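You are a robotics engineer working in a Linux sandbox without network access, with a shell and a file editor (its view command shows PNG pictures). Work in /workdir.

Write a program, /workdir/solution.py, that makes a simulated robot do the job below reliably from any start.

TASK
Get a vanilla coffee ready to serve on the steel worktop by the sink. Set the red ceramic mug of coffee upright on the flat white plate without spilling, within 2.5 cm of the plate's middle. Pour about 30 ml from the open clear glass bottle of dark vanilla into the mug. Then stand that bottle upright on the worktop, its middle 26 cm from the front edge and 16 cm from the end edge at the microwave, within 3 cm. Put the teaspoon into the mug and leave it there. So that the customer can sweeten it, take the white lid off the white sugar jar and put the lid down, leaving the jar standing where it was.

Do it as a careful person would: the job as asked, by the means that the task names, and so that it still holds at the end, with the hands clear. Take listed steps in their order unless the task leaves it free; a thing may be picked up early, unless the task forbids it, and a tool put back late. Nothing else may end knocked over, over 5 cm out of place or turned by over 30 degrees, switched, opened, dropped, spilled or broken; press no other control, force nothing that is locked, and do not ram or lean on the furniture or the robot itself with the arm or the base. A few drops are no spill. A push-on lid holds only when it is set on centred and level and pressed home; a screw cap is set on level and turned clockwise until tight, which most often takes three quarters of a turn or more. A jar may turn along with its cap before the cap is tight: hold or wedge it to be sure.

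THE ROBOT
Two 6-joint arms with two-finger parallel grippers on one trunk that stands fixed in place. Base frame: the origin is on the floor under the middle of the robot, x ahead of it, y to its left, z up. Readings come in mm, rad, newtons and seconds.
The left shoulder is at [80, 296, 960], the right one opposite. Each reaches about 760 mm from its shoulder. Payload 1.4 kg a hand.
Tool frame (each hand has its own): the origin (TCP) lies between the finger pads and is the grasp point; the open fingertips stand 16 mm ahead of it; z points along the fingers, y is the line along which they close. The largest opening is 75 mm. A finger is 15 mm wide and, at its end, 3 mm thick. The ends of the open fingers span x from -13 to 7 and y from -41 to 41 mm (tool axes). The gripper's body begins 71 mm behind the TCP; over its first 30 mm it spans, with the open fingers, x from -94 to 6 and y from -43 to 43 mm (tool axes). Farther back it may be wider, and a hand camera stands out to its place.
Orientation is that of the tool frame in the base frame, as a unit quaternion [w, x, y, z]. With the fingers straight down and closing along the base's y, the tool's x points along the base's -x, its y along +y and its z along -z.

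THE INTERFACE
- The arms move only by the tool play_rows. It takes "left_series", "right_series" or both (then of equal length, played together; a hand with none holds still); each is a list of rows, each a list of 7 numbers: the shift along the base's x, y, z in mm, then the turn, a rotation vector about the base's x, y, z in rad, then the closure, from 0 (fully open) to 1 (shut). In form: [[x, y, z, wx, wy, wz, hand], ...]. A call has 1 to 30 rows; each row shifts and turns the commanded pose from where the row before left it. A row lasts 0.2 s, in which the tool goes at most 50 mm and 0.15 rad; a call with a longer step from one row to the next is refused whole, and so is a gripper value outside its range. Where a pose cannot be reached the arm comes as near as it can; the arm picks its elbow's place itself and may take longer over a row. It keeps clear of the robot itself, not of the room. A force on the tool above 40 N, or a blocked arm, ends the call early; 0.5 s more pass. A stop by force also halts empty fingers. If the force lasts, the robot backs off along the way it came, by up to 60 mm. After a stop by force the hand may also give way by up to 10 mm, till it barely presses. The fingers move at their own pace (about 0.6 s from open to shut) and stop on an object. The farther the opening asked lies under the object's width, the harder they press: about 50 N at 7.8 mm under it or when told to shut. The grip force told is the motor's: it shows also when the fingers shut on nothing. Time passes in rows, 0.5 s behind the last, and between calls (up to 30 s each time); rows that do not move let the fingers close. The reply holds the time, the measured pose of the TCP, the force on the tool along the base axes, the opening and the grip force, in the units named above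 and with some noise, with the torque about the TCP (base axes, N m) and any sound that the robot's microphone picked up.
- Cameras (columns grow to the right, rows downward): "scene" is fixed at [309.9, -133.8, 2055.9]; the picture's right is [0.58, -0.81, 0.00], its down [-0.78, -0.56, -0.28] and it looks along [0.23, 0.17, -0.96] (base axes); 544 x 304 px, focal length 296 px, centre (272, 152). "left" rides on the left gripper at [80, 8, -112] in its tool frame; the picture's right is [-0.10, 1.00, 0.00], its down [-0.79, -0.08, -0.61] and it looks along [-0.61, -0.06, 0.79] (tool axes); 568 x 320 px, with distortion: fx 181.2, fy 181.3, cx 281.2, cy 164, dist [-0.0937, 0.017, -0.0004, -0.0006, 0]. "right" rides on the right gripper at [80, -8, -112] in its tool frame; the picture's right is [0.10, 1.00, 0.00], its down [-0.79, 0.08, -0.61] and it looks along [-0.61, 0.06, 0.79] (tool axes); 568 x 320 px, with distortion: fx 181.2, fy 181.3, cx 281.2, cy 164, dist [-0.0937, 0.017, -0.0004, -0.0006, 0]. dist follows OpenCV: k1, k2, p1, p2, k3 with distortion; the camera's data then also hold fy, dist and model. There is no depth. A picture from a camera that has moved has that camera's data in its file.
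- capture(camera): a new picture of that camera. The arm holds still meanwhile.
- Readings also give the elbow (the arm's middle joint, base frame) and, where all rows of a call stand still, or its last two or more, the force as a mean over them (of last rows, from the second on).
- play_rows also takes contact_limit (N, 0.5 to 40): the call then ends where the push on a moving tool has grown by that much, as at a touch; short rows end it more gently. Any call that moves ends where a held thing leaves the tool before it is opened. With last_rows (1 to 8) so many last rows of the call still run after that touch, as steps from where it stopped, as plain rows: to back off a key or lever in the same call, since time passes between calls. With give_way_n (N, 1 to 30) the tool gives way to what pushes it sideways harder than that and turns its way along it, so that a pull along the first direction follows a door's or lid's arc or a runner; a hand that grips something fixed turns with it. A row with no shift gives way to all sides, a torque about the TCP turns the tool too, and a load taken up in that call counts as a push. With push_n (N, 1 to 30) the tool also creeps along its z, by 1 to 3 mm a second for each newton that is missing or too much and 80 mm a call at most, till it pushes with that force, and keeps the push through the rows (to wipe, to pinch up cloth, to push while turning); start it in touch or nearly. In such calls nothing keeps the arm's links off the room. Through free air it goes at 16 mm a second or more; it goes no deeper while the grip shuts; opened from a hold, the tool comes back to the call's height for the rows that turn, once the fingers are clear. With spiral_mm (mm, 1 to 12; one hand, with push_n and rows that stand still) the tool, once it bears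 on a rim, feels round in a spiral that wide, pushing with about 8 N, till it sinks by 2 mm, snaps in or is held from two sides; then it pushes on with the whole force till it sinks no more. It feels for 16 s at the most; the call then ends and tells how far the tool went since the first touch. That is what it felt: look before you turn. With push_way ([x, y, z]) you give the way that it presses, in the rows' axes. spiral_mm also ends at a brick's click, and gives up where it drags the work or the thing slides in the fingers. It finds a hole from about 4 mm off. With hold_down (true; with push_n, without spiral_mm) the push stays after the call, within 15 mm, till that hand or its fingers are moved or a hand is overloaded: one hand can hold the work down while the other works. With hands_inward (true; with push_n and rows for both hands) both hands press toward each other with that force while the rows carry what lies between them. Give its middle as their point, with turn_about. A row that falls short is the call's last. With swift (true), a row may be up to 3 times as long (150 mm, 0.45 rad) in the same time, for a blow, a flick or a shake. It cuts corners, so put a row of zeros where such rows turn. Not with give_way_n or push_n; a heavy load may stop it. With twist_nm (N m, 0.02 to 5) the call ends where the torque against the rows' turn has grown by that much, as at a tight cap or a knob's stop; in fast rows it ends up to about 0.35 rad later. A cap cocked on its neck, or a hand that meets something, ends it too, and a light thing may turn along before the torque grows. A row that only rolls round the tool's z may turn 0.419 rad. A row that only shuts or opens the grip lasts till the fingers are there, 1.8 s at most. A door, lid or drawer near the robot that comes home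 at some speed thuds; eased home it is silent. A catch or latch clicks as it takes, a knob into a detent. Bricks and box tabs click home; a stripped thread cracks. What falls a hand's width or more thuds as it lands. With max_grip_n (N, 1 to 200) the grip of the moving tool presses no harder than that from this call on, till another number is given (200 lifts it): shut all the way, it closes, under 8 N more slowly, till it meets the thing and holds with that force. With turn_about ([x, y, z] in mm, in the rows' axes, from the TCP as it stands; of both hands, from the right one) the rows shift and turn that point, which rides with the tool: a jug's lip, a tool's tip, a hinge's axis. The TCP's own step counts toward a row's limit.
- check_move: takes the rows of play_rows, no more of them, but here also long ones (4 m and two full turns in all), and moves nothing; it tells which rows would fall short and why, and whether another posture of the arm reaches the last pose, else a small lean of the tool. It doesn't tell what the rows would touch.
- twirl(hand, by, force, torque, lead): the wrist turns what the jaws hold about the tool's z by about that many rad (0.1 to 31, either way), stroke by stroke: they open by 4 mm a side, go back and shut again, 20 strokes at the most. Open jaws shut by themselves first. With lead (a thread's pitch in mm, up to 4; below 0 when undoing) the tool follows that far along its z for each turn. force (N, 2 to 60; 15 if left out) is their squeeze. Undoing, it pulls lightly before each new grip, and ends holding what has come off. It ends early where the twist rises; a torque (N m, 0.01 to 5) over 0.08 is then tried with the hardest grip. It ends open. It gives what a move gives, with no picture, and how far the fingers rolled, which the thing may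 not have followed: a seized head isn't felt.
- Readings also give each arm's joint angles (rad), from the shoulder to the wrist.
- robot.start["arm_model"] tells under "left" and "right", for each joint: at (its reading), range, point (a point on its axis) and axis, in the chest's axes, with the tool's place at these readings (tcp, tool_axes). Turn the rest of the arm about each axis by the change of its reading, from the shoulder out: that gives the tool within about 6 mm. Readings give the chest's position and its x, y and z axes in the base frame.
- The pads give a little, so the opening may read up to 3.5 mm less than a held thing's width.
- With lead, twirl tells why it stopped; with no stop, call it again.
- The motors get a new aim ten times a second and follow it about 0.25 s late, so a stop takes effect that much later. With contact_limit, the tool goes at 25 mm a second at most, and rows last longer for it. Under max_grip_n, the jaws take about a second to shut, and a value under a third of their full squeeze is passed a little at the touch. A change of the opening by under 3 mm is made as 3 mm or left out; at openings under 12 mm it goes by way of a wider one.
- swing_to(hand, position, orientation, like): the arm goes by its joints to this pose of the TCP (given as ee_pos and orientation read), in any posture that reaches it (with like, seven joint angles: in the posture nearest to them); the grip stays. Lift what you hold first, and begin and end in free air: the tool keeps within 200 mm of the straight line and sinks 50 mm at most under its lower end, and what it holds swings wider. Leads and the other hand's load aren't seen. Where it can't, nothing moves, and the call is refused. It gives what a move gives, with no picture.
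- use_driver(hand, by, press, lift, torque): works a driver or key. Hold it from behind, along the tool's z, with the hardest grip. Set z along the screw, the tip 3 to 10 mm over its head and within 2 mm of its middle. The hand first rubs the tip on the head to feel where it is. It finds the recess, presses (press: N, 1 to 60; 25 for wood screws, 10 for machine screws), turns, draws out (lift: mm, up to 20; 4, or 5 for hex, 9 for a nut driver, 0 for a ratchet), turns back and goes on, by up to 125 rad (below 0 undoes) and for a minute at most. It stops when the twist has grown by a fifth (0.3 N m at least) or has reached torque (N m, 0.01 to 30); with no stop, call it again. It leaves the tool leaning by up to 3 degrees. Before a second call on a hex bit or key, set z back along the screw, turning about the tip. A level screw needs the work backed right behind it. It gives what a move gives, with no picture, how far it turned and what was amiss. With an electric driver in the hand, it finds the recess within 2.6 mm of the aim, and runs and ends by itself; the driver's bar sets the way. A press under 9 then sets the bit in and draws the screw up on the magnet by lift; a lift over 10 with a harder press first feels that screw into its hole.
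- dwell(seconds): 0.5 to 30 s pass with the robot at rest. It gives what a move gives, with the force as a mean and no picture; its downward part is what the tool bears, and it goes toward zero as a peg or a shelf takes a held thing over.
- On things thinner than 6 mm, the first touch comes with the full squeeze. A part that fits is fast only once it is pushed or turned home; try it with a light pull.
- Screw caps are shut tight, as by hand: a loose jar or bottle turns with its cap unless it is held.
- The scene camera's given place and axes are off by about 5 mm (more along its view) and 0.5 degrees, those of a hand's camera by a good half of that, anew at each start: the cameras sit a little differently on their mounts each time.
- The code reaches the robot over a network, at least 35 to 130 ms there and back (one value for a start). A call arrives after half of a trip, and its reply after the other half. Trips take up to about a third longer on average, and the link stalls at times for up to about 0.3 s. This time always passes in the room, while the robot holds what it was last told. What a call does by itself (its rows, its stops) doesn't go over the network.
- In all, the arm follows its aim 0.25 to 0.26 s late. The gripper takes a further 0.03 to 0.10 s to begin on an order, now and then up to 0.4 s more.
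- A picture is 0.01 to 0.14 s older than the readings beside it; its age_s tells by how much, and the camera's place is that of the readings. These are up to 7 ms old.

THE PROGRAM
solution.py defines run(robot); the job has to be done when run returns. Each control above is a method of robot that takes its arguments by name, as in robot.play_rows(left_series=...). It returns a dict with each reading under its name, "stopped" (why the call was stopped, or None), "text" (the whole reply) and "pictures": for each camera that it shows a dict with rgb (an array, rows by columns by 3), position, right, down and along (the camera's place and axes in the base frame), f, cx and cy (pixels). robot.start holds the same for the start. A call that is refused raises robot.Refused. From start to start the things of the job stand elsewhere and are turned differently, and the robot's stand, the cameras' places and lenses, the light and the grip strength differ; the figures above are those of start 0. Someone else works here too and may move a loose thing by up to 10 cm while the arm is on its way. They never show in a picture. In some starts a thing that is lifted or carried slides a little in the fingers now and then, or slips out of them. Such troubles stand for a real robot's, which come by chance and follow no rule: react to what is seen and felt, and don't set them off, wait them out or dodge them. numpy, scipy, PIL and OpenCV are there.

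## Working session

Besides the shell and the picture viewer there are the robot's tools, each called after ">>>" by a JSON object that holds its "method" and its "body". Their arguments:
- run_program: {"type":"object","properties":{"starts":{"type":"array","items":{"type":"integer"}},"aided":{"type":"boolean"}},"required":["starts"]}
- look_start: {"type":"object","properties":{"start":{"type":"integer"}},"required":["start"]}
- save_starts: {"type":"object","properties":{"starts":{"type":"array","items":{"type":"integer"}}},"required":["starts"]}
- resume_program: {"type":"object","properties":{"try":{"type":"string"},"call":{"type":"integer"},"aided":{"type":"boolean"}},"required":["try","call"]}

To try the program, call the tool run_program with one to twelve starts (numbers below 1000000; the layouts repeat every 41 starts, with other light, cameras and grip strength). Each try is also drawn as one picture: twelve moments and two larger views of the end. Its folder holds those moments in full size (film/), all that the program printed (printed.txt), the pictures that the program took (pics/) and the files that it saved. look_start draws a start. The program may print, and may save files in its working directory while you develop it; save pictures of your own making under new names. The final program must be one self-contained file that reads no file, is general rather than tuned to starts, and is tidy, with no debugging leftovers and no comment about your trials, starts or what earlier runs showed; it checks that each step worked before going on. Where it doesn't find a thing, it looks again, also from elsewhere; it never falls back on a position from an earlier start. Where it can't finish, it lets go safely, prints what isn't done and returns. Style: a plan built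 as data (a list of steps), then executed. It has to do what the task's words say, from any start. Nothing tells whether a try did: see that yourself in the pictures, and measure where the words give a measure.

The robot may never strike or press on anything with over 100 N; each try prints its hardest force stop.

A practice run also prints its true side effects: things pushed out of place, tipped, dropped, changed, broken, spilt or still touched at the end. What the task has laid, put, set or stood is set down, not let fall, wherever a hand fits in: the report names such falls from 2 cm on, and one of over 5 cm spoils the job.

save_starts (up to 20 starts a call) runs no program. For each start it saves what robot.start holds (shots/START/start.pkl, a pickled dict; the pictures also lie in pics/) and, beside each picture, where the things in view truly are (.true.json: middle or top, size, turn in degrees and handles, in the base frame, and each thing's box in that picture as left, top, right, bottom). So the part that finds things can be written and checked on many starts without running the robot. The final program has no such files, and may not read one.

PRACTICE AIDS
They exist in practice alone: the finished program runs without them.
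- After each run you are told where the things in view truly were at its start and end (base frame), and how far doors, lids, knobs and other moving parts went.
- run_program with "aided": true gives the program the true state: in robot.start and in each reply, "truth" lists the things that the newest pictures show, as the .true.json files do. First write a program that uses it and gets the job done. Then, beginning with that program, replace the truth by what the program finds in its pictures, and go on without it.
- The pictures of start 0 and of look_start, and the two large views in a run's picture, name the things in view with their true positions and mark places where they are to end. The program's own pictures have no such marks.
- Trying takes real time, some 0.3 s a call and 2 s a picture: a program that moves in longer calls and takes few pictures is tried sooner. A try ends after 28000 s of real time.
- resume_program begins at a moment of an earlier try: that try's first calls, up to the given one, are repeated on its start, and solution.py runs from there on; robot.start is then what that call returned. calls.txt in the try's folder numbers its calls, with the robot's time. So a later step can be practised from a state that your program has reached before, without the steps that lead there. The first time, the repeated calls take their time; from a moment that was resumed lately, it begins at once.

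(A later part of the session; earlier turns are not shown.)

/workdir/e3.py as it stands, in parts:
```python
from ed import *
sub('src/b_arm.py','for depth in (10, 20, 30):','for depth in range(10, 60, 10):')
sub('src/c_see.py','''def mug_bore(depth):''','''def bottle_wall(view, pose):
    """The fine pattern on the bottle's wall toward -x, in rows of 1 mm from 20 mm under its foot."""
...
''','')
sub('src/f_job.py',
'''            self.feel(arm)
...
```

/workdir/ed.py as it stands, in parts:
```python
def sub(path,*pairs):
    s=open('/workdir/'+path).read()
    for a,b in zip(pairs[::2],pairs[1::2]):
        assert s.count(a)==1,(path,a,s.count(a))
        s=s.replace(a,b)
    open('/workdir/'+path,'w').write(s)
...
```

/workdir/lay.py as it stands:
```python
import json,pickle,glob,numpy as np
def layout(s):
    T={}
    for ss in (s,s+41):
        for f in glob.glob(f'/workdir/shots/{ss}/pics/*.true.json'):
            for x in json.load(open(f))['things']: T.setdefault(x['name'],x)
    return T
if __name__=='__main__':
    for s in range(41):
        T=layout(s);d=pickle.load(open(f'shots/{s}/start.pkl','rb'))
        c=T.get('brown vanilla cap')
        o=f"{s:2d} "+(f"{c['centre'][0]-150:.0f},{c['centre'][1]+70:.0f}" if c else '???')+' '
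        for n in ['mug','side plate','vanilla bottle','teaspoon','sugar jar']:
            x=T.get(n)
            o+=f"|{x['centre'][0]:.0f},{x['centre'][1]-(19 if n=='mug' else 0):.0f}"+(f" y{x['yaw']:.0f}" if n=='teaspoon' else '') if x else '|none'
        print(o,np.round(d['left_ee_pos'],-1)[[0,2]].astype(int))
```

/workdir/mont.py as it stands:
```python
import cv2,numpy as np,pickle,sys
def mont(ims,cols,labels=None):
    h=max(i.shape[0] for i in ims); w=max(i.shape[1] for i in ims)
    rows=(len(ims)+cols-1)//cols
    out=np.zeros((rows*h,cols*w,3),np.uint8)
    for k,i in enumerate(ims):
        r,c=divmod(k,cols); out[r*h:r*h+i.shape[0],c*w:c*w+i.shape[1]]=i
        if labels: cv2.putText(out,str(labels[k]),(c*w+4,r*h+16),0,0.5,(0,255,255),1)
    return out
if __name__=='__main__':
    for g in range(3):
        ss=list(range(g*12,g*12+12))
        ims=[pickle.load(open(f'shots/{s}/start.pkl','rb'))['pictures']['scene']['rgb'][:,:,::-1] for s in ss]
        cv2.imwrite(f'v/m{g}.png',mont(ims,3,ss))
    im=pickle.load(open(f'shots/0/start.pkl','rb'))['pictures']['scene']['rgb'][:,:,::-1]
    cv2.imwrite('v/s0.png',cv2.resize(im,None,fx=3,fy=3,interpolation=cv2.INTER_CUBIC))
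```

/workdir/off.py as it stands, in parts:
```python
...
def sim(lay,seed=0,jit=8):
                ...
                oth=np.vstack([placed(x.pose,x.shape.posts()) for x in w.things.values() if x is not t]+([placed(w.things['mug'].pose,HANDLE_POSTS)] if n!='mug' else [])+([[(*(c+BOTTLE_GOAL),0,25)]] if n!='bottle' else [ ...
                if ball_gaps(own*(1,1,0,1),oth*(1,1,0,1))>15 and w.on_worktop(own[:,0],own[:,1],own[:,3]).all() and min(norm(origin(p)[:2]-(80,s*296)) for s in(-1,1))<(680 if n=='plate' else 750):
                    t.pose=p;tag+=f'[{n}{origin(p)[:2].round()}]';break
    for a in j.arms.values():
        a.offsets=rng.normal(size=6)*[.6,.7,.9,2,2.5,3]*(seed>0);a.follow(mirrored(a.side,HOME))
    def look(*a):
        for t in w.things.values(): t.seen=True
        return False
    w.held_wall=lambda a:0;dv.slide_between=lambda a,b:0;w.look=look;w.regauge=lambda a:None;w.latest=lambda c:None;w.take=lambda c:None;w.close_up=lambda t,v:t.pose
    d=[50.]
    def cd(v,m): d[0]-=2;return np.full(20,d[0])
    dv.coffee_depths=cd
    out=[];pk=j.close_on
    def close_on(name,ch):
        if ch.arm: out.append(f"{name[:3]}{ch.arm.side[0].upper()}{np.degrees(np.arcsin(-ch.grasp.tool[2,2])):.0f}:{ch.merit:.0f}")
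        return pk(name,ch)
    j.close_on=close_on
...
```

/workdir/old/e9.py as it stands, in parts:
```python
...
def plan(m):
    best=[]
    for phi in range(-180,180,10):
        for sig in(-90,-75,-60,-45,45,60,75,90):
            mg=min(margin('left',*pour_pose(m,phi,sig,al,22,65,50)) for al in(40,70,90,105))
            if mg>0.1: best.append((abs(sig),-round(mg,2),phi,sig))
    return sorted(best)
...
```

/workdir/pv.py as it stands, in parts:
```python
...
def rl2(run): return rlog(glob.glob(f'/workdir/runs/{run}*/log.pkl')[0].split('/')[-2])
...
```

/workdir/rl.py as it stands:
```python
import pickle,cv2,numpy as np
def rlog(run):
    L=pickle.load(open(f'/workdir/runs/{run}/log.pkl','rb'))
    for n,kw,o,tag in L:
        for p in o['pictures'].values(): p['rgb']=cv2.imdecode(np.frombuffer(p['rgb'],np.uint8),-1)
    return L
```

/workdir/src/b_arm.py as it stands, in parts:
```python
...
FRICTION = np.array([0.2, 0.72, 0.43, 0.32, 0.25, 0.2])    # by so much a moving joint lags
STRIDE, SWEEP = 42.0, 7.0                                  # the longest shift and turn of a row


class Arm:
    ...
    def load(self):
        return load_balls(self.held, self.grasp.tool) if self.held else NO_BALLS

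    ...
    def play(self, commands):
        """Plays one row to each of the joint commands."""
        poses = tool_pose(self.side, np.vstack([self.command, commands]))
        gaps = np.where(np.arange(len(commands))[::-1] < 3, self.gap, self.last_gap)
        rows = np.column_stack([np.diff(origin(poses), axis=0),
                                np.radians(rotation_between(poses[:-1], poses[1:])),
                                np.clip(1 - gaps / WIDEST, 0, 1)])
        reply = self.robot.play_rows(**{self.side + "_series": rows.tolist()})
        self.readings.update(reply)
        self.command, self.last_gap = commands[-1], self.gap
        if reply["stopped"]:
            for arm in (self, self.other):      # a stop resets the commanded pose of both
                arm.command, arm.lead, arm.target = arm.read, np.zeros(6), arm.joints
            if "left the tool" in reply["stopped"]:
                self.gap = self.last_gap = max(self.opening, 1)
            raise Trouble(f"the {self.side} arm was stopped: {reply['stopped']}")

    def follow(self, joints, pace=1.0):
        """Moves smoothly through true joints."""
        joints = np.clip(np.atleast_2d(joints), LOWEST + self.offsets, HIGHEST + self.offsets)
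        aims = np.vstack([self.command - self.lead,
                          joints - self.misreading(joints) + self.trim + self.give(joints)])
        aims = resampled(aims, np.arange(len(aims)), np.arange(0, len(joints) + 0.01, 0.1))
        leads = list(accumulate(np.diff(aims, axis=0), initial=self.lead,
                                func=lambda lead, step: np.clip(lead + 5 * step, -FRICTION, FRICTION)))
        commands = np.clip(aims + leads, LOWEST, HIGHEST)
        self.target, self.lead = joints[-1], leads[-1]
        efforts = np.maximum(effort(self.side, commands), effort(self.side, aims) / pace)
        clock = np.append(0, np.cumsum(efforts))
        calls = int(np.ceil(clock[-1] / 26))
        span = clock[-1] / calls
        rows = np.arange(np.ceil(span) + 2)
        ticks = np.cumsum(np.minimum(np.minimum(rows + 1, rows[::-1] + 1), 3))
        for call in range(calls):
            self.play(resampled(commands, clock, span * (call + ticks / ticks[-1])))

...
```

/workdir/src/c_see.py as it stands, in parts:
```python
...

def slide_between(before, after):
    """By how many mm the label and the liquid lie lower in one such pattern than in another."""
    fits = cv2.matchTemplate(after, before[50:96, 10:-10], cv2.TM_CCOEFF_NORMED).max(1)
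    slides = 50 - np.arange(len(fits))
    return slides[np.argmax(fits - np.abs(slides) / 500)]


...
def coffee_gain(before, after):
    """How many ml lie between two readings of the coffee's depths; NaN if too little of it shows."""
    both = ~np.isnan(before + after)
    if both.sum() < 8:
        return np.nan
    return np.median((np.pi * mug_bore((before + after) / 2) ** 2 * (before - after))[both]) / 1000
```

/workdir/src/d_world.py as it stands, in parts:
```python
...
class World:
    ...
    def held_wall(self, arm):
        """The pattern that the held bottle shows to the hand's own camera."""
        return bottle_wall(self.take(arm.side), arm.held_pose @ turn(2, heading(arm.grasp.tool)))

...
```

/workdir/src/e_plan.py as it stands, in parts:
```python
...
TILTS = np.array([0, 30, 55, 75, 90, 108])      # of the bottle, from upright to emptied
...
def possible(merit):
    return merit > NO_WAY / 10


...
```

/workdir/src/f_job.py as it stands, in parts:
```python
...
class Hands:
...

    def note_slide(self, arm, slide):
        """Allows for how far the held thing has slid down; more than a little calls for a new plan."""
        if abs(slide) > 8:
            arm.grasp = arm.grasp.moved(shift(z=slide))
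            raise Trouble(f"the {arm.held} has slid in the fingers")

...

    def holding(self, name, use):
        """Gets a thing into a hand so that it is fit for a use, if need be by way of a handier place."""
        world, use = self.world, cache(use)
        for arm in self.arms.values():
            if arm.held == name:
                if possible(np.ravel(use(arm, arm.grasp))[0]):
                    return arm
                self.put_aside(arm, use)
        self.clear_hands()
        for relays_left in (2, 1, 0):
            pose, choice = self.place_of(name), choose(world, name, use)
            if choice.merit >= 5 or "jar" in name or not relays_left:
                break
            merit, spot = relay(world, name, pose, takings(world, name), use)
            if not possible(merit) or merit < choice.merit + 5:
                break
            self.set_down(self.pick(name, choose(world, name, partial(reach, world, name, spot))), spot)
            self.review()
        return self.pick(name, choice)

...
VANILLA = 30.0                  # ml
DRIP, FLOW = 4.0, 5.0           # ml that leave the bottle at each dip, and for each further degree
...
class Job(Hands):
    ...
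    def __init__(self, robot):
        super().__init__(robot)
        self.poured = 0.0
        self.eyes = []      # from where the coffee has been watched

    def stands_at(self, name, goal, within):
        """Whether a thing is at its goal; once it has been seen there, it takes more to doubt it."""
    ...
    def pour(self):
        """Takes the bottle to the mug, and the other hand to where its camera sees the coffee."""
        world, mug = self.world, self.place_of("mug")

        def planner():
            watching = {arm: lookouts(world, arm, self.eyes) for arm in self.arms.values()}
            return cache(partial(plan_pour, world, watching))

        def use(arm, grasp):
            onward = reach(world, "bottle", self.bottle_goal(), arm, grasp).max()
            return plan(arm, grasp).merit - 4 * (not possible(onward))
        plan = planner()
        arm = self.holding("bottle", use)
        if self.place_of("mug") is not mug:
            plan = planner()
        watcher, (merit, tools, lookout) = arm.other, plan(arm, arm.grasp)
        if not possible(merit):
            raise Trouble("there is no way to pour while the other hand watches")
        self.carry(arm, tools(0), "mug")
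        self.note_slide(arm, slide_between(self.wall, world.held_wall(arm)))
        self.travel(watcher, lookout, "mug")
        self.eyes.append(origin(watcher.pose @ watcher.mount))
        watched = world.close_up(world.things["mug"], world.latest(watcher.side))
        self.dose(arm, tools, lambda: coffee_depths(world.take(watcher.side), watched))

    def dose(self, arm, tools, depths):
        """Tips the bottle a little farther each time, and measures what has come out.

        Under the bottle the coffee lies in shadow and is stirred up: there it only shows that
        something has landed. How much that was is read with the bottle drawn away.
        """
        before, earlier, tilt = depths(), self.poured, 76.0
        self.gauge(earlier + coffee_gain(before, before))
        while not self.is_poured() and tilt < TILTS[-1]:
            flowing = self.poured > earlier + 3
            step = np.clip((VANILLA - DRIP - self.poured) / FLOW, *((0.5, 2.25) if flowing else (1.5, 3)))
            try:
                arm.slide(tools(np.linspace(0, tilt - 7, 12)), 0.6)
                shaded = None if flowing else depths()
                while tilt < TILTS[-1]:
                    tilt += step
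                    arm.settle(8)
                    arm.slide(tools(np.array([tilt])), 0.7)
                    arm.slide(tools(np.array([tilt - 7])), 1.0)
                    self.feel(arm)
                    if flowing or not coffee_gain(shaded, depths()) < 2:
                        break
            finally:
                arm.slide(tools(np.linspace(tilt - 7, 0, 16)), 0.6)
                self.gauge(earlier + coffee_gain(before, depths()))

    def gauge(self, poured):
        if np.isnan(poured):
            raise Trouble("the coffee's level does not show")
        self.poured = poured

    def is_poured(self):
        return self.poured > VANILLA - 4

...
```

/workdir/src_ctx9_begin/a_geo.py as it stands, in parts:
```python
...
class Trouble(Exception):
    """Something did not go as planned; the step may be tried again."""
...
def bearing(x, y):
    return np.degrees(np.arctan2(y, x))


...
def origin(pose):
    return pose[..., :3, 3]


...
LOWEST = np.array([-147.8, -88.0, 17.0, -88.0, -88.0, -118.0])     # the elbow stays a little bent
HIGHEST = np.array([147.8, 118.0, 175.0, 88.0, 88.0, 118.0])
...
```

```bash
cd /workdir && grep -l walls.pkl *.py; python - <<'E'
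from dv import *
import pickle
W=pickle.load(open('walls.pkl','rb'));print(type(W),len(W));x=W[0] if isinstance(W,list) else next(iter(W.items()));print([getattr(y,'shape',y) for y in x])
E
cat t29.py | head -30
```

```text
t23.py
t25.py
<class 'dict'> 12
['018_start83.0', [(74, 0, array([[[153, 132, 105],
        [153, 132, 105],
        [153, 132, 105],
        ...,
        [ 38,  30,  26],
        [ 38,  30,  26],
        [ 38,  30,  25]],

       [[150, 130, 104],
        [151, 131, 104],
        [151, 131, 104],
        ...,
        [ 37,  31,  26],
        [ 37,  31,  26],
        [ 37,  32,  26]],

       [[152, 130, 105],
        [152, 130, 105],
        [152, 131, 105],
        ...,
        [ 35,  28,  23],
        [ 35,  28,  23],
        [ 35,  29,  23]],

       ...,

       [[157, 138, 111],
        [157, 138, 111],
        [157, 138, 111],
        ...,
        [ 32,  25,  15],
        [ 33,  25,  15],
        [ 33,  25,  15]],

       [[158, 138, 109],
        [158, 138, 109],
        [158, 137, 109],
        ...,
        [ 35,  27,  20],
        [ 35,  27,  20],
        [ 36,  27,  21]],

       [[159, 136, 110],
        [159, 136, 111],
        [159, 136, 111],
        ...,
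        [ 37,  27,  21],
        [ 37,  27,  21],
        [ 37,  26,  20]]], shape=(61, 630, 3), dtype=uint8), array([[ True,  True,  True, ...,  True,  True,  True],
       [ True,  True,  True, ...,  True,  True,  True],
       [ True,  True,  True, ...,  True,  True,  True],
       ...,
       [ True,  True,  True, ...,  True,  True,  True],
       [ True,  True,  True, ...,  True,  True,  True],
       [ True,  True,  True, ...,  True,  True,  True]], shape=(61, 630))), (78, 63.0, array([[[130, 109,  89],
        [129, 109,  89],
        [129, 108,  89],
        ...,
        [ 32,  26,  20],
        [ 32,  26,  20],
        [ 32,  26,  20]],

       [[131, 111,  91],
        [131, 111,  91],
        [131, 110,  91],
        ...,
        [ 34,  30,  24],
        [ 34,  30,  24],
        [ 34,  30,  24]],

       [[131, 113,  92],
        [131, 113,  92],
        [131, 113,  92],
        ...,
        [ 35,  28,  22],
        [ 35,  28,  22],
        [ 35,  28,  23]],

       ...,

       [[142, 119,  96],
        [142, 119,  96],
        [142, 119,  96],
        ...,
        [ 37,  27,  21],
        [ 37,  27,  21],
        [ 37,  27,  21]],

       [[147, 123, 102],
        [148, 123, 103],
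        [148, 123, 103],
        ...,
        [ 38,  30,  22],
        [ 38,  30,  21],
        [ 38,  29,  21]],

       [[143, 121,  98],
        [144, 122,  99],
        [144, 122,  99],
        ...,
        [ 36,  27,  19],
        [ 36,  27,  19],
        [ 36,  27,  19]]], shape=(61, 630, 3), dtype=uint8), array([[ True,  True,  True, ...,  True,  True,  True],
       [ True,  True,  True, ...,  True,  True,  True],
       [ True,  True,  True, ...,  True,  True,  True],
       ...,
       [ True,  True,  True, ...,  True,  True,  True],
       [ True,  True,  True, ...,  True,  True,  True],
       [ True,  True,  True, ...,  True,  True,  True]], shape=(61, 630))), (81, 66.0, array([[[146, 126, 103],
        [146, 126, 103],
        [146, 126, 102],
        ...,
        [ 40,  36,  28],
        [ 40,  36,  28],
        [ 40,  37,  28]],

       [[143, 122, 101],
        [142, 122, 101],
        [142, 122, 101],
        ...,
        [ 43,  38,  32],
        [ 43,  38,  32],
        [ 43,  39,  32]],

       [[141, 120,  96],
        [141, 120,  97],
        [141, 120,  97],
        ...,
        [ 40,  35,  30],
        [ 40,  35,  30],
        [ 40,  35,  30]],

       ...,

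       [[157, 131, 109],
        [157, 132, 110],
        [157, 132, 110],
        ...,
        [ 37,  30,  22],
        [ 37,  30,  22],
        [ 37,  31,  22]],

       [[151, 131, 103],
        [151, 131, 103],
        [151, 131, 103],
        ...,
        [ 37,  30,  22],
        [ 37,  30,  22],
        [ 37,  30,  22]],

       [[156, 133, 107],
        [156, 133, 108],
        [156, 133, 108],
        ...,
        [ 42,  33,  25],
        [ 42,  33,  26],
        [ 43,  33,  26]]], shape=(61, 630, 3), dtype=uint8), array([[ True,  True,  True, ...,  True,  True,  True],
       [ True,  True,  True, ...,  True,  True,  True],
       [ True,  True,  True, ...,  True,  True,  True],
       ...,
       [ True,  True,  True, ...,  True,  True,  True],
       [ True,  True,  True, ...,  True,  True,  True],
       [ True,  True,  True, ...,  True,  True,  True]], shape=(61, 630))), (84, 69.0, array([[[125, 107,  86],
        [125, 107,  86],
        [125, 107,  87],
        ...,
        [ 37,  29,  24],
        [ 37,  30,  24],
        [ 37,  30,  24]],

       [[122, 104,  84],
        [122, 105,  84],
        [122, 105,  85],
        ...,
        [ 33,  27,  21],
        [ 33,  27,  21],
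        [ 33,  27,  21]],

       [[124, 103,  84],
        [124, 103,  84],
        [124, 103,  84],
        ...,
        [ 34,  27,  22],
        [ 34,  27,  21],
        [ 34,  28,  22]],

       ...,

       [[131, 111,  89],
        [131, 111,  89],
        [131, 111,  88],
        ...,
        [ 32,  27,  18],
        [ 32,  27,  18],
        [ 32,  27,  18]],

       [[135, 115,  91],
        [135, 116,  91],
        [135, 116,  91],
        ...,
        [ 33,  26,  18],
        [ 34,  27,  18],
        [ 34,  27,  18]],

       [[137, 116,  94],
        [137, 116,  94],
        [137, 116,  94],
        ...,
        [ 30,  23,  16],
        [ 30,  24,  16],
        [ 30,  24,  16]]], shape=(61, 630, 3), dtype=uint8), array([[ True,  True,  True, ...,  True,  True,  True],
       [ True,  True,  True, ...,  True,  True,  True],
       [ True,  True,  True, ...,  True,  True,  True],
       ...,
       [ True,  True,  True, ...,  True,  True,  True],
       [ True,  True,  True, ...,  True,  True,  True],
       [ True,  True,  True, ...,  True,  True,  True]], shape=(61, 630))), (87, 72.0, array([[[132, 111,  91],
        [132, 112,  91],
        [132, 112,  91],
        ...,
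        [ 36,  27,  23],
        [ 35,  27,  22],
        [ 35,  27,  22]],

       [[129, 108,  87],
        [129, 108,  87],
        [129, 108,  86],
        ...,
        [ 36,  28,  27],
        [ 36,  28,  27],
        [ 36,  28,  27]],

       [[130, 109,  89],
        [130, 109,  88],
        [130, 109,  88],
        ...,
        [ 35,  28,  24],
        [ 36,  28,  24],
        [ 36,  28,  24]],

       ...,

       [[136, 115,  92],
        [136, 115,  91],
        [136, 115,  91],
        ...,
        [ 36,  27,  19],
        [ 35,  27,  19],
        [ 35,  26,  19]],

       [[140, 120,  96],
        [140, 120,  96],
        [140, 120,  96],
        ...,
        [ 31,  23,  16],
        [ 31,  23,  16],
        [ 31,  23,  16]],

       [[143, 123,  97],
        [143, 124,  98],
        [143, 124,  98],
        ...,
        [ 36,  29,  21],
        [ 36,  29,  21],
        [ 36,  29,  21]]], shape=(61, 630, 3), dtype=uint8), array([[ True,  True,  True, ...,  True,  True,  True],
       [ True,  True,  True, ...,  True,  True,  True],
       [ True,  True,  True, ...,  True,  True,  True],
       ...,
       [ True,  True,  True, ...,  True,  True,  True],
       [ True,  True,  True, ...,  True,  True,  True],
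       [ True,  True,  True, ...,  True,  True,  True]], shape=(61, 630))), (90, 75.0, array([[[131, 111,  91],
        [131, 111,  91],
        [132, 112,  91],
        ...,
        [ 36,  30,  26],
        [ 36,  30,  25],
        [ 36,  30,  25]],

       [[132, 114,  91],
        [132, 113,  90],
        [132, 113,  90],
        ...,
        [ 35,  28,  24],
        [ 35,  28,  24],
        [ 35,  28,  24]],

       [[135, 116,  94],
        [136, 116,  94],
        [136, 117,  94],
        ...,
        [ 33,  27,  21],
        [ 33,  27,  21],
        [ 33,  27,  21]],

       ...,

       [[136, 114,  90],
        [136, 114,  90],
        [136, 114,  90],
        ...,
        [ 38,  31,  24],
        [ 37,  31,  23],
        [ 37,  31,  23]],

       [[140, 119,  96],
        [140, 119,  96],
        [141, 119,  96],
        ...,
        [ 32,  26,  17],
        [ 32,  26,  18],
        [ 32,  26,  18]],

       [[140, 118,  93],
        [140, 118,  93],
        [140, 118,  93],
        ...,
        [ 36,  29,  19],
        [ 36,  29,  19],
        [ 36,  29,  19]]], shape=(61, 630, 3), dtype=uint8), array([[ True,  True,  True, ...,  True,  True,  True],
       [ True,  True,  True, ...,  True,  True,  True],
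       [ True,  True,  True, ...,  True,  True,  True],
       ...,
       [ True,  True,  True, ...,  True,  True,  True],
       [ True,  True,  True, ...,  True,  True,  True],
       [ True,  True,  True, ...,  True,  True,  True]], shape=(61, 630))), (93, 78.0, array([[[128, 108,  87],
        [128, 108,  87],
        [128, 107,  87],
        ...,
        [ 32,  25,  22],
        [ 32,  25,  21],
        [ 32,  25,  21]],

       [[127, 108,  86],
        [128, 108,  86],
        [128, 108,  86],
        ...,
        [ 33,  29,  24],
        [ 33,  29,  24],
        [ 33,  29,  24]],

       [[126, 107,  85],
        [126, 107,  86],
        [126, 107,  86],
        ...,
        [ 32,  28,  21],
        [ 32,  28,  21],
        [ 32,  28,  21]],

       ...,

       [[131, 107,  86],
        [131, 108,  87],
        [131, 108,  87],
        ...,
        [ 32,  23,  17],
        [ 32,  23,  17],
        [ 32,  23,  17]],

       [[133, 111,  87],
        [133, 112,  88],
        [133, 112,  88],
        ...,
        [ 27,  19,  13],
        [ 27,  20,  13],
        [ 27,  20,  13]],

       [[134, 113,  89],
        [134, 113,  89],
        [134, 114,  89],
        ...,
        [ 32,  25,  17],
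        [ 32,  25,  17],
        [ 32,  25,  17]]], shape=(61, 630, 3), dtype=uint8), array([[ True,  True,  True, ...,  True,  True,  True],
       [ True,  True,  True, ...,  True,  True,  True],
       [ True,  True,  True, ...,  True,  True,  True],
       ...,
       [ True,  True,  True, ...,  True,  True,  True],
       [ True,  True,  True, ...,  True,  True,  True],
       [ True,  True,  True, ...,  True,  True,  True]], shape=(61, 630))), (96, 81.0, array([[[132, 113,  92],
        [132, 113,  92],
        [132, 113,  92],
        ...,
        [ 37,  30,  25],
        [ 37,  30,  25],
        [ 37,  30,  25]],

       [[130, 111,  89],
        [129, 111,  89],
        [129, 110,  89],
        ...,
        [ 36,  30,  25],
        [ 36,  30,  25],
        [ 36,  30,  24]],

       [[135, 115,  95],
        [135, 115,  94],
        [134, 114,  94],
        ...,
        [ 34,  29,  23],
        [ 34,  29,  22],
        [ 34,  29,  22]],

       ...,

       [[137, 115,  90],
        [137, 115,  90],
        [138, 116,  91],
        ...,
        [ 38,  32,  22],
        [ 38,  32,  22],
        [ 38,  31,  21]],

       [[139, 116,  92],
        [139, 117,  92],
        [139, 117,  93],
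        ...,
        [ 34,  26,  16],
        [ 34,  25,  16],
        [ 33,  25,  16]],

       [[145, 125,  98],
        [145, 125,  98],
        [145, 125,  98],
        ...,
        [ 36,  28,  20],
        [ 36,  28,  20],
        [ 37,  28,  20]]], shape=(61, 630, 3), dtype=uint8), array([[ True,  True,  True, ...,  True,  True,  True],
       [ True,  True,  True, ...,  True,  True,  True],
       [ True,  True,  True, ...,  True,  True,  True],
       ...,
       [ True,  True,  True, ...,  True,  True,  True],
       [ True,  True,  True, ...,  True,  True,  True],
       [ True,  True,  True, ...,  True,  True,  True]], shape=(61, 630))), (99, 84.0, array([[[122, 103,  84],
        [122, 103,  84],
        [121, 103,  85],
        ...,
        [ 37,  29,  25],
        [ 37,  29,  25],
        [ 38,  29,  26]],

       [[121, 102,  86],
        [121, 102,  86],
        [121, 102,  86],
        ...,
        [ 32,  24,  17],
        [ 32,  24,  17],
        [ 32,  24,  18]],

       [[122, 105,  87],
        [122, 104,  87],
        [122, 104,  87],
        ...,
        [ 34,  27,  22],
        [ 33,  27,  22],
        [ 33,  26,  22]],

       ...,

       [[123, 102,  82],
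        [123, 103,  82],
        [124, 103,  83],
        ...,
        [ 37,  31,  22],
        [ 37,  31,  22],
        [ 37,  31,  22]],

       [[126, 105,  84],
        [126, 105,  84],
        [126, 105,  83],
        ...,
        [ 33,  25,  18],
        [ 33,  25,  18],
        [ 33,  25,  18]],

       [[128, 108,  86],
        [128, 108,  87],
        [129, 108,  87],
        ...,
        [ 36,  24,  18],
        [ 36,  24,  18],
        [ 36,  25,  18]]], shape=(61, 630, 3), dtype=uint8), array([[ True,  True,  True, ...,  True,  True,  True],
       [ True,  True,  True, ...,  True,  True,  True],
       [ True,  True,  True, ...,  True,  True,  True],
       ...,
       [ True,  True,  True, ...,  True,  True,  True],
       [ True,  True,  True, ...,  True,  True,  True],
       [ True,  True,  True, ...,  True,  True,  True]], shape=(61, 630))), (102, 87.0, array([[[134, 116,  93],
        [134, 116,  93],
        [135, 116,  93],
        ...,
        [ 38,  32,  26],
        [ 38,  32,  25],
        [ 38,  32,  25]],

       [[131, 111,  93],
        [131, 112,  93],
        [131, 112,  93],
        ...,
        [ 38,  31,  26],
        [ 38,  32,  27],
        [ 38,  32,  27]],

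       [[133, 115,  92],
        [133, 115,  92],
        [133, 115,  92],
        ...,
        [ 34,  28,  23],
        [ 34,  28,  23],
        [ 34,  28,  23]],

       ...,

       [[134, 114,  90],
        [134, 114,  90],
        [134, 114,  90],
        ...,
        [ 36,  31,  21],
        [ 36,  31,  21],
        [ 36,  31,  21]],

       [[135, 114,  91],
        [136, 114,  91],
        [136, 115,  91],
        ...,
        [ 34,  26,  17],
        [ 34,  26,  17],
        [ 34,  27,  17]],

       [[138, 117,  94],
        [138, 117,  94],
        [139, 117,  95],
        ...,
        [ 35,  27,  19],
        [ 35,  27,  19],
        [ 35,  27,  19]]], shape=(61, 630, 3), dtype=uint8), array([[ True,  True,  True, ...,  True,  True,  True],
       [ True,  True,  True, ...,  True,  True,  True],
       [ True,  True,  True, ...,  True,  True,  True],
       ...,
       [ True,  True,  True, ...,  True,  True,  True],
       [ True,  True,  True, ...,  True,  True,  True],
       [ True,  True,  True, ...,  True,  True,  True]], shape=(61, 630))), (105, 90.0, array([[[121, 103,  83],
        [121, 103,  84],
        [122, 104,  84],
        ...,
        [ 35,  29,  21],
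        [ 35,  29,  21],
        [ 35,  29,  21]],

       [[123, 105,  86],
        [123, 105,  86],
        [123, 105,  86],
        ...,
        [ 32,  27,  20],
        [ 31,  27,  19],
        [ 31,  27,  19]],

       [[121, 101,  84],
        [121, 101,  84],
        [121, 101,  84],
        ...,
        [ 32,  26,  20],
        [ 31,  26,  19],
        [ 31,  25,  19]],

       ...,

       [[121, 101,  83],
        [121, 101,  83],
        [121, 101,  83],
        ...,
        [ 32,  25,  17],
        [ 32,  24,  17],
        [ 32,  24,  17]],

       [[124, 104,  82],
        [124, 104,  82],
        [124, 104,  82],
        ...,
        [ 32,  25,  20],
        [ 33,  26,  21],
        [ 33,  26,  20]],

       [[121,  99,  80],
        [121, 100,  80],
        [122, 100,  81],
        ...,
        [ 35,  27,  18],
        [ 35,  27,  18],
        [ 35,  27,  18]]], shape=(61, 630, 3), dtype=uint8), array([[ True,  True,  True, ...,  True,  True,  True],
       [ True,  True,  True, ...,  True,  True,  True],
       [ True,  True,  True, ...,  True,  True,  True],
       ...,
       [ True,  True,  True, ...,  True,  True,  True],
       [ True,  True,  True, ...,  True,  True,  True],
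       [ True,  True,  True, ...,  True,  True,  True]], shape=(61, 630))), (108, 92.25, array([[[133, 112,  91],
        [133, 112,  91],
        [133, 112,  91],
        ...,
        [ 33,  29,  24],
        [ 34,  29,  25],
        [ 34,  29,  25]],

       [[128, 106,  86],
        [128, 106,  86],
        [128, 106,  86],
        ...,
        [ 31,  26,  21],
        [ 31,  26,  21],
        [ 31,  26,  21]],

       [[126, 106,  87],
        [127, 107,  87],
        [128, 107,  87],
        ...,
        [ 34,  27,  21],
        [ 34,  27,  21],
        [ 33,  27,  21]],

       ...,

       [[133, 110,  89],
        [133, 110,  89],
        [133, 110,  89],
        ...,
        [ 40,  30,  23],
        [ 40,  30,  23],
        [ 39,  30,  23]],

       [[132, 110,  88],
        [131, 111,  88],
        [131, 111,  88],
        ...,
        [ 36,  28,  18],
        [ 36,  28,  18],
        [ 36,  28,  18]],

       [[133, 112,  91],
        [133, 112,  91],
        [133, 112,  90],
        ...,
        [ 33,  25,  17],
        [ 33,  25,  17],
        [ 33,  25,  17]]], shape=(61, 630, 3), dtype=uint8), array([[ True,  True,  True, ...,  True,  True,  True],
       [ True,  True,  True, ...,  True,  True,  True],
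       [ True,  True,  True, ...,  True,  True,  True],
       ...,
       [ True,  True,  True, ...,  True,  True,  True],
       [ True,  True,  True, ...,  True,  True,  True],
       [ True,  True,  True, ...,  True,  True,  True]], shape=(61, 630))), (111, 94.5, array([[[113,  95,  77],
        [113,  95,  76],
        [113,  95,  76],
        ...,
        [ 30,  26,  19],
        [ 30,  26,  19],
        [ 29,  25,  19]],

       [[115,  99,  79],
        [115,  99,  79],
        [115,  99,  79],
        ...,
        [ 31,  28,  19],
        [ 31,  28,  19],
        [ 31,  27,  19]],

       [[115,  99,  78],
        [115,  99,  78],
        [115,  99,  78],
        ...,
        [ 33,  27,  21],
        [ 33,  27,  21],
        [ 33,  28,  21]],

       ...,

       [[113,  97,  79],
        [113,  97,  79],
        [114,  97,  79],
        ...,
        [ 33,  26,  18],
        [ 33,  26,  18],
        [ 33,  27,  18]],

       [[119,  99,  80],
        [119,  99,  80],
        [119, 100,  80],
        ...,
        [ 33,  24,  18],
        [ 34,  24,  18],
        [ 33,  24,  18]],

       [[119, 100,  79],
        [119, 100,  79],
        [119, 100,  79],
        ...,
        [ 30,  26,  19],
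        [ 30,  26,  19],
        [ 30,  26,  19]]], shape=(61, 630, 3), dtype=uint8), array([[ True,  True,  True, ...,  True,  True,  True],
       [ True,  True,  True, ...,  True,  True,  True],
       [ True,  True,  True, ...,  True,  True,  True],
       ...,
       [ True,  True,  True, ...,  True,  True,  True],
       [ True,  True,  True, ...,  True,  True,  True],
       [ True,  True,  True, ...,  True,  True,  True]], shape=(61, 630))), (114, np.float64(95.32597473449704), array([[[126, 108,  85],
        [126, 108,  85],
        [127, 108,  85],
        ...,
        [ 34,  30,  24],
        [ 34,  30,  23],
        [ 34,  29,  23]],

       [[123, 103,  83],
        [122, 103,  83],
        [122, 103,  82],
        ...,
        [ 35,  30,  25],
        [ 35,  30,  25],
        [ 34,  29,  25]],

       [[127, 109,  87],
        [127, 109,  87],
        [127, 109,  87],
        ...,
        [ 36,  32,  27],
        [ 36,  32,  27],
        [ 36,  32,  28]],

       ...,

       [[123, 103,  82],
        [123, 103,  82],
        [123, 103,  82],
        ...,
        [ 40,  31,  23],
        [ 40,  31,  23],
        [ 40,  31,  22]],

       [[125, 106,  86],
        [125, 106,  86],
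        [125, 106,  86],
        ...,
        [ 32,  25,  18],
        [ 32,  25,  18],
        [ 32,  25,  18]],

       [[125, 106,  86],
        [125, 106,  86],
        [125, 106,  86],
        ...,
        [ 36,  29,  21],
        [ 36,  29,  22],
        [ 36,  29,  22]]], shape=(61, 630, 3), dtype=uint8), array([[ True,  True,  True, ...,  True,  True,  True],
       [ True,  True,  True, ...,  True,  True,  True],
       [ True,  True,  True, ...,  True,  True,  True],
       ...,
       [ True,  True,  True, ...,  True,  True,  True],
       [ True,  True,  True, ...,  True,  True,  True],
       [ True,  True,  True, ...,  True,  True,  True]], shape=(61, 630)))]]
"""held episodes: miss z, opening change"""
from dv import *
from sl import load
import os
for run in sorted(os.listdir('runs')):
    if run[:3]<sys.argv[1]: continue
    L=load(run);ep=None;print(run)
    def flush():
        if ep: print('  ',ep['i'],ep['n'],'op0 %.1f'%ep['op'],' '.join(ep['s']))
    last={}
    for i,(n,kw,o,t) in enumerate(L):
        if 'side' not in t or n=='capture': continue
        sd=t['side'];A=Arm.__new__(Arm);A.side=sd;A.readings=o;A.offsets=t['offsets'];st=t['stack']
        if t['held'] and t['pull']>0 and t['held']!='spoon' and 'touch_down' not in st and 'dose' not in st:
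            if not ep or ep['n']!=t['held'] or ep['sd']!=sd: flush();ep=dict(i=i,n=t['held'],sd=sd,op=last[sd],s=[])
            T=tool_pose(sd,t['target']);m=origin(A.pose)-origin(T)
            tr=origin(tool_pose(sd,t['target']+t['trim']))[2]-T[2,3]
            d=A.opening-ep['op']
            ep['s'].append(('s' if 'settle' in st else 'L' if 'lift' in st else 'c')+'%+.0f/%.0f'%(m[2],m[2]-tr)+('(%.1f)'%d if abs(d)>.8 else '')+('STOP' if o['stopped'] else ''))
        elif ep and sd==ep['sd'] and not t['held']: flush();ep=None
        last[sd]=A.opening
    flush()
```

```bash
cd /workdir && python - <<'E'
from ed import *
sub('src/b_arm.py',
'''STRIDE, SWEEP = 42.0, 7.0                                  # the longest shift and turn of a row
''','''STRIDE, SWEEP = 42.0, 7.0                                  # the longest shift and turn of a row
SPARE = 0.6                                                # commands keep so far off the joints' ends
''',
'''                arm.command, arm.lead, arm.target = arm.read, np.zeros(6), arm.joints
''','''                arm.begin_here()
''',
'''            raise Trouble(f"the {self.side} arm was stopped: {reply['stopped']}")
''','''            raise Trouble(f"the {self.side} arm was stopped: {reply['stopped']}")
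        if "out of reach" in reply["text"]:
            self.begin_here()
            raise Trouble(f"the {self.side} arm has fallen short")

    def begin_here(self):
        self.command, self.lead, self.target = self.read, np.zeros(6), self.joints
''',
'''np.clip(aims + leads, LOWEST, HIGHEST)''','''np.clip(aims + leads, LOWEST + SPARE, HIGHEST - SPARE)''')
sub('src/c_see.py',
'''def slide_between(before, after):
    """By how many mm the label and the liquid lie lower in one such pattern than in another."""
    fits = cv2.matchTemplate(after, before[50:96, 10:-10], cv2.TM_CCOEFF_NORMED).max(1)
    slides = 50 - np.arange(len(fits))
''','''def slide_between(before, after, above):
    """By how many mm what lay above a height in one such pattern lies lower in another."""
    fits = cv2.matchTemplate(after, before[above + 20:96, 10:-10], cv2.TM_CCOEFF_NORMED).max(1)
    slides = above + 20 - np.arange(len(fits))
''')
sub('src/f_job.py',
'''    def note_slide(self, arm, slide):
        """Allows for how far the held thing has slid down; more than a little calls for a new plan."""
        if abs(slide) > 8:
''','''    def note_slide(self, arm, slide, most=8):
        """Allows for how far the held thing has slid down; more than a little calls for a new plan."""
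        if abs(slide) > most:
''',
'''    def holding(self, name, use):
''','''    def holding(self, name, use, anew=False):
''',
'''                if possible(np.ravel(use(arm, arm.grasp))[0]):
''','''                if not anew and possible(np.ravel(use(arm, arm.grasp))[0]):
''',
'''        self.poured = 0.0
        self.eyes = []      # from where the coffee has been watched
''','''        self.poured = 0.0
        self.dry_tilt = 79.0    # up to this tilt nothing is expected to leave the bottle
        self.eyes = []          # from where the coffee has been watched
''',
'''self.holding("bottle", use)''','''self.holding("bottle", use, anew=True)''',
'''        self.note_slide(arm, slide_between(self.wall, world.held_wall(arm)))
''','''        self.check_bottle(arm, 30)
''',
'''    def dose(self, arm, tools, depths):
''','''    def check_bottle(self, arm, above):
        """Looks whether the bottle has slid, by the part of it that pouring has not changed."""
        self.note_slide(arm, slide_between(self.wall, self.world.held_wall(arm), above), 5)

    def dose(self, arm, tools, depths):
''',
'''        before, earlier, tilt = depths(), self.poured, 76.0
''','''        before, earlier, tilt = depths(), self.poured, self.dry_tilt
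''',
'''        while not self.is_poured() and tilt < TILTS[-1]:
            flowing = self.poured > earlier + 3
            step = np.clip((VANILLA - DRIP - self.poured) / FLOW, *((0.5, 2.25) if flowing else (1.5, 3)))
''','''        while not self.is_poured():
            so_far, flowing = self.poured, self.poured > earlier + 3
            step = np.clip((VANILLA - DRIP - so_far) / FLOW, *((0.5, 2.25) if flowing else (1, 3)))
''',
'''                self.gauge(earlier + coffee_gain(before, depths()))
''','''                self.gauge(earlier + coffee_gain(before, depths()))
            gained = self.poured > so_far + 2.5
            if gained:
                self.dry_tilt = tilt - 9
            self.check_bottle(arm, 54)
            if not self.is_poured() and (flowing and not gained or tilt >= TILTS[-1]):
                raise Trouble("nothing more arrives in the mug; the bottle may have turned in the fingers")
''')
sub('off.py','dv.slide_between=lambda a,b:0','dv.slide_between=lambda *a:0')
E
bash build.sh; python - <<'E'
from dv import *
import pickle
W=pickle.load(open('walls2.pkl','rb'))
print({r[-3:]:int(slide_between(g,b,54)) for r,(g,a,b) in W.items()})
E
python - <<'E'
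from pv import *
L=rl2('024_start416');last=None
for i,(n,kw,o,t) in enumerate(L):
    th=t.get('things',{})
    s=tuple((k,tuple(origin(th[k][0])[:2].round(-1)),round(float(bearing(*th[k][0][:2,0])),-1)*(k=='spoon'),th[k][1]) for k in('spoon','bottle') if k in th)
    if s!=last and i>800: print(i,t['stack'][3:6],[(k,int(p[0]),int(p[1]),int(a),bool(b)) for k,p,a,b in s])
    last=s
E
```

```text
{'t12': 3, 't19': 0, 't23': 0, 'rt3': 0, 't45': -1, 't49': -1, 't70': -1, 't78': -1, '212': 0, '216': -1, '218': 5, '219': -2, '220': 9, '221': -1, '225': -1, '226': 0, '227': -1, '229': 0, '231': 19, '233': 0, '237': 0, '240': 0, '241': 0, '244': -1, '245': 51, '410': 0, '411': 1, '412': -1, '413': 1, '415': 7, '416': 0, '419': 0, '420': 25, '427': 12, '431': -1, '440': -1}
828 ['stand_bottle', 'stand', 'set_down'] [('spoon', 360, -130, 140, True), ('bottle', 610, 30, 0, False)]
847 ['stand_bottle', 'stand', 'holding'] [('spoon', 380, -130, -160, True), ('bottle', 510, -100, 0, True)]
855 ['review', 'park', 'travel'] [('spoon', 380, -130, -160, True), ('bottle', 500, -130, 0, True)]
872 ['stand_bottle', 'stand', 'holding'] [('spoon', 380, -130, -160, True), ('bottle', 520, -100, 0, True)]
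882 ['review', 'park', 'travel'] [('spoon', 380, -130, -160, True), ('bottle', 490, -130, 0, True)]
899 ['stand_bottle', 'stand', 'holding'] [('spoon', 380, -130, -160, True), ('bottle', 520, -100, 0, True)]
921 ['survey', 'take'] [('spoon', 380, -130, -160, True), ('bottle', 490, -120, 0, True)]
934 ['stand_bottle', 'stand', 'holding'] [('spoon', 660, 30, 50, True), ('bottle', 520, -100, 0, True)]
942 ['review', 'park', 'travel'] [('spoon', 660, 30, 50, True), ('bottle', 510, -120, 0, True)]
959 ['stand_bottle', 'stand', 'holding'] [('spoon', 380, -130, -160, True), ('bottle', 520, -100, 0, True)]
967 ['review', 'park', 'travel'] [('spoon', 380, -130, -160, True), ('bottle', 500, -120, 0, True)]
984 ['stand_bottle', 'stand', 'holding'] [('spoon', 380, -130, -160, True), ('bottle', 520, -100, 0, True)]
992 ['review', 'park', 'travel'] [('spoon', 380, -130, -160, True), ('bottle', 500, -120, 0, True)]
1009 ['stand_bottle', 'stand', 'holding'] [('spoon', 660, 30, 50, True), ('bottle', 520, -100, 0, True)]
1019 ['review', 'park', 'travel'] [('spoon', 660, 30, 50, True), ('bottle', 540, -130, 0, True)]
1023 ['survey', 'take'] [('spoon', 660, 30, 50, True), ('bottle', 490, -130, 0, True)]
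1036 ['stand_bottle', 'stand', 'holding'] [('spoon', 380, -130, -170, True), ('bottle', 510, -110, 0, True)]
1048 ['review', 'park', 'travel'] [('spoon', 380, -130, -170, True), ('bottle', 480, -140, 0, True)]
1052 ['dip_spoon', 'take'] [('spoon', 380, -130, -170, True), ('bottle', 490, -130, 0, True)]
1121 ['lay_lid', 'put_aside', 'set_down'] [('spoon', 380, -130, -170, True), ('bottle', 550, -130, 0, True)]
```

```bash
cd /workdir && wc -l src/*.py && cat build.sh && cat t45.py
```

```text
   189 src/a_geo.py
   196 src/b_arm.py
   394 src/c_see.py
   309 src/d_world.py
   487 src/e_plan.py
   477 src/f_job.py
    48 src/z_dev.py
  2100 total
cd /workdir; cat src/[a-y]_*.py src/z_dev.py > solution.py; python -c "import solution"
from dv import *
import pickle
W=pickle.load(open('walls2.pkl','rb'))
def sl(b,a,lo,hi,m=10):
    f=cv2.matchTemplate(a,b[lo+20:hi+20,m:-m],cv2.TM_CCOEFF_NORMED).max(1);s=lo+20-np.arange(len(f));f=np.where((s>=-5)&(s<=25),f,-1);k=np.argmax(f-np.abs(s)/500);return '%3d %.2f'%(s[k],f[k])
ims=[]
for r,(g,a,b) in W.items():
    print(r[-8:].rjust(9),'pre',sl(g,a,30,76),'| old',sl(g,b,30,76),'| top',sl(g,b,54,80),'| foot',sl(g,b,-4,16),'|| top',sl(a,b,54,80),'| foot',sl(a,b,-4,16))
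    im=np.clip(128+300*np.hstack([g,a,b,0*g[:,:4]-1]),0,255).astype(np.uint8)[::-1];im=cv2.resize(im,None,fx=1.7,fy=1.7);cv2.putText(im,r[-3:],(2,12),0,.45,255);ims.append(im)
while len(ims)%6: ims.append(0*ims[0])
cv2.imwrite('v/a.png',np.vstack([np.hstack(ims[i:i+6]) for i in range(0,len(ims),6)]))
```

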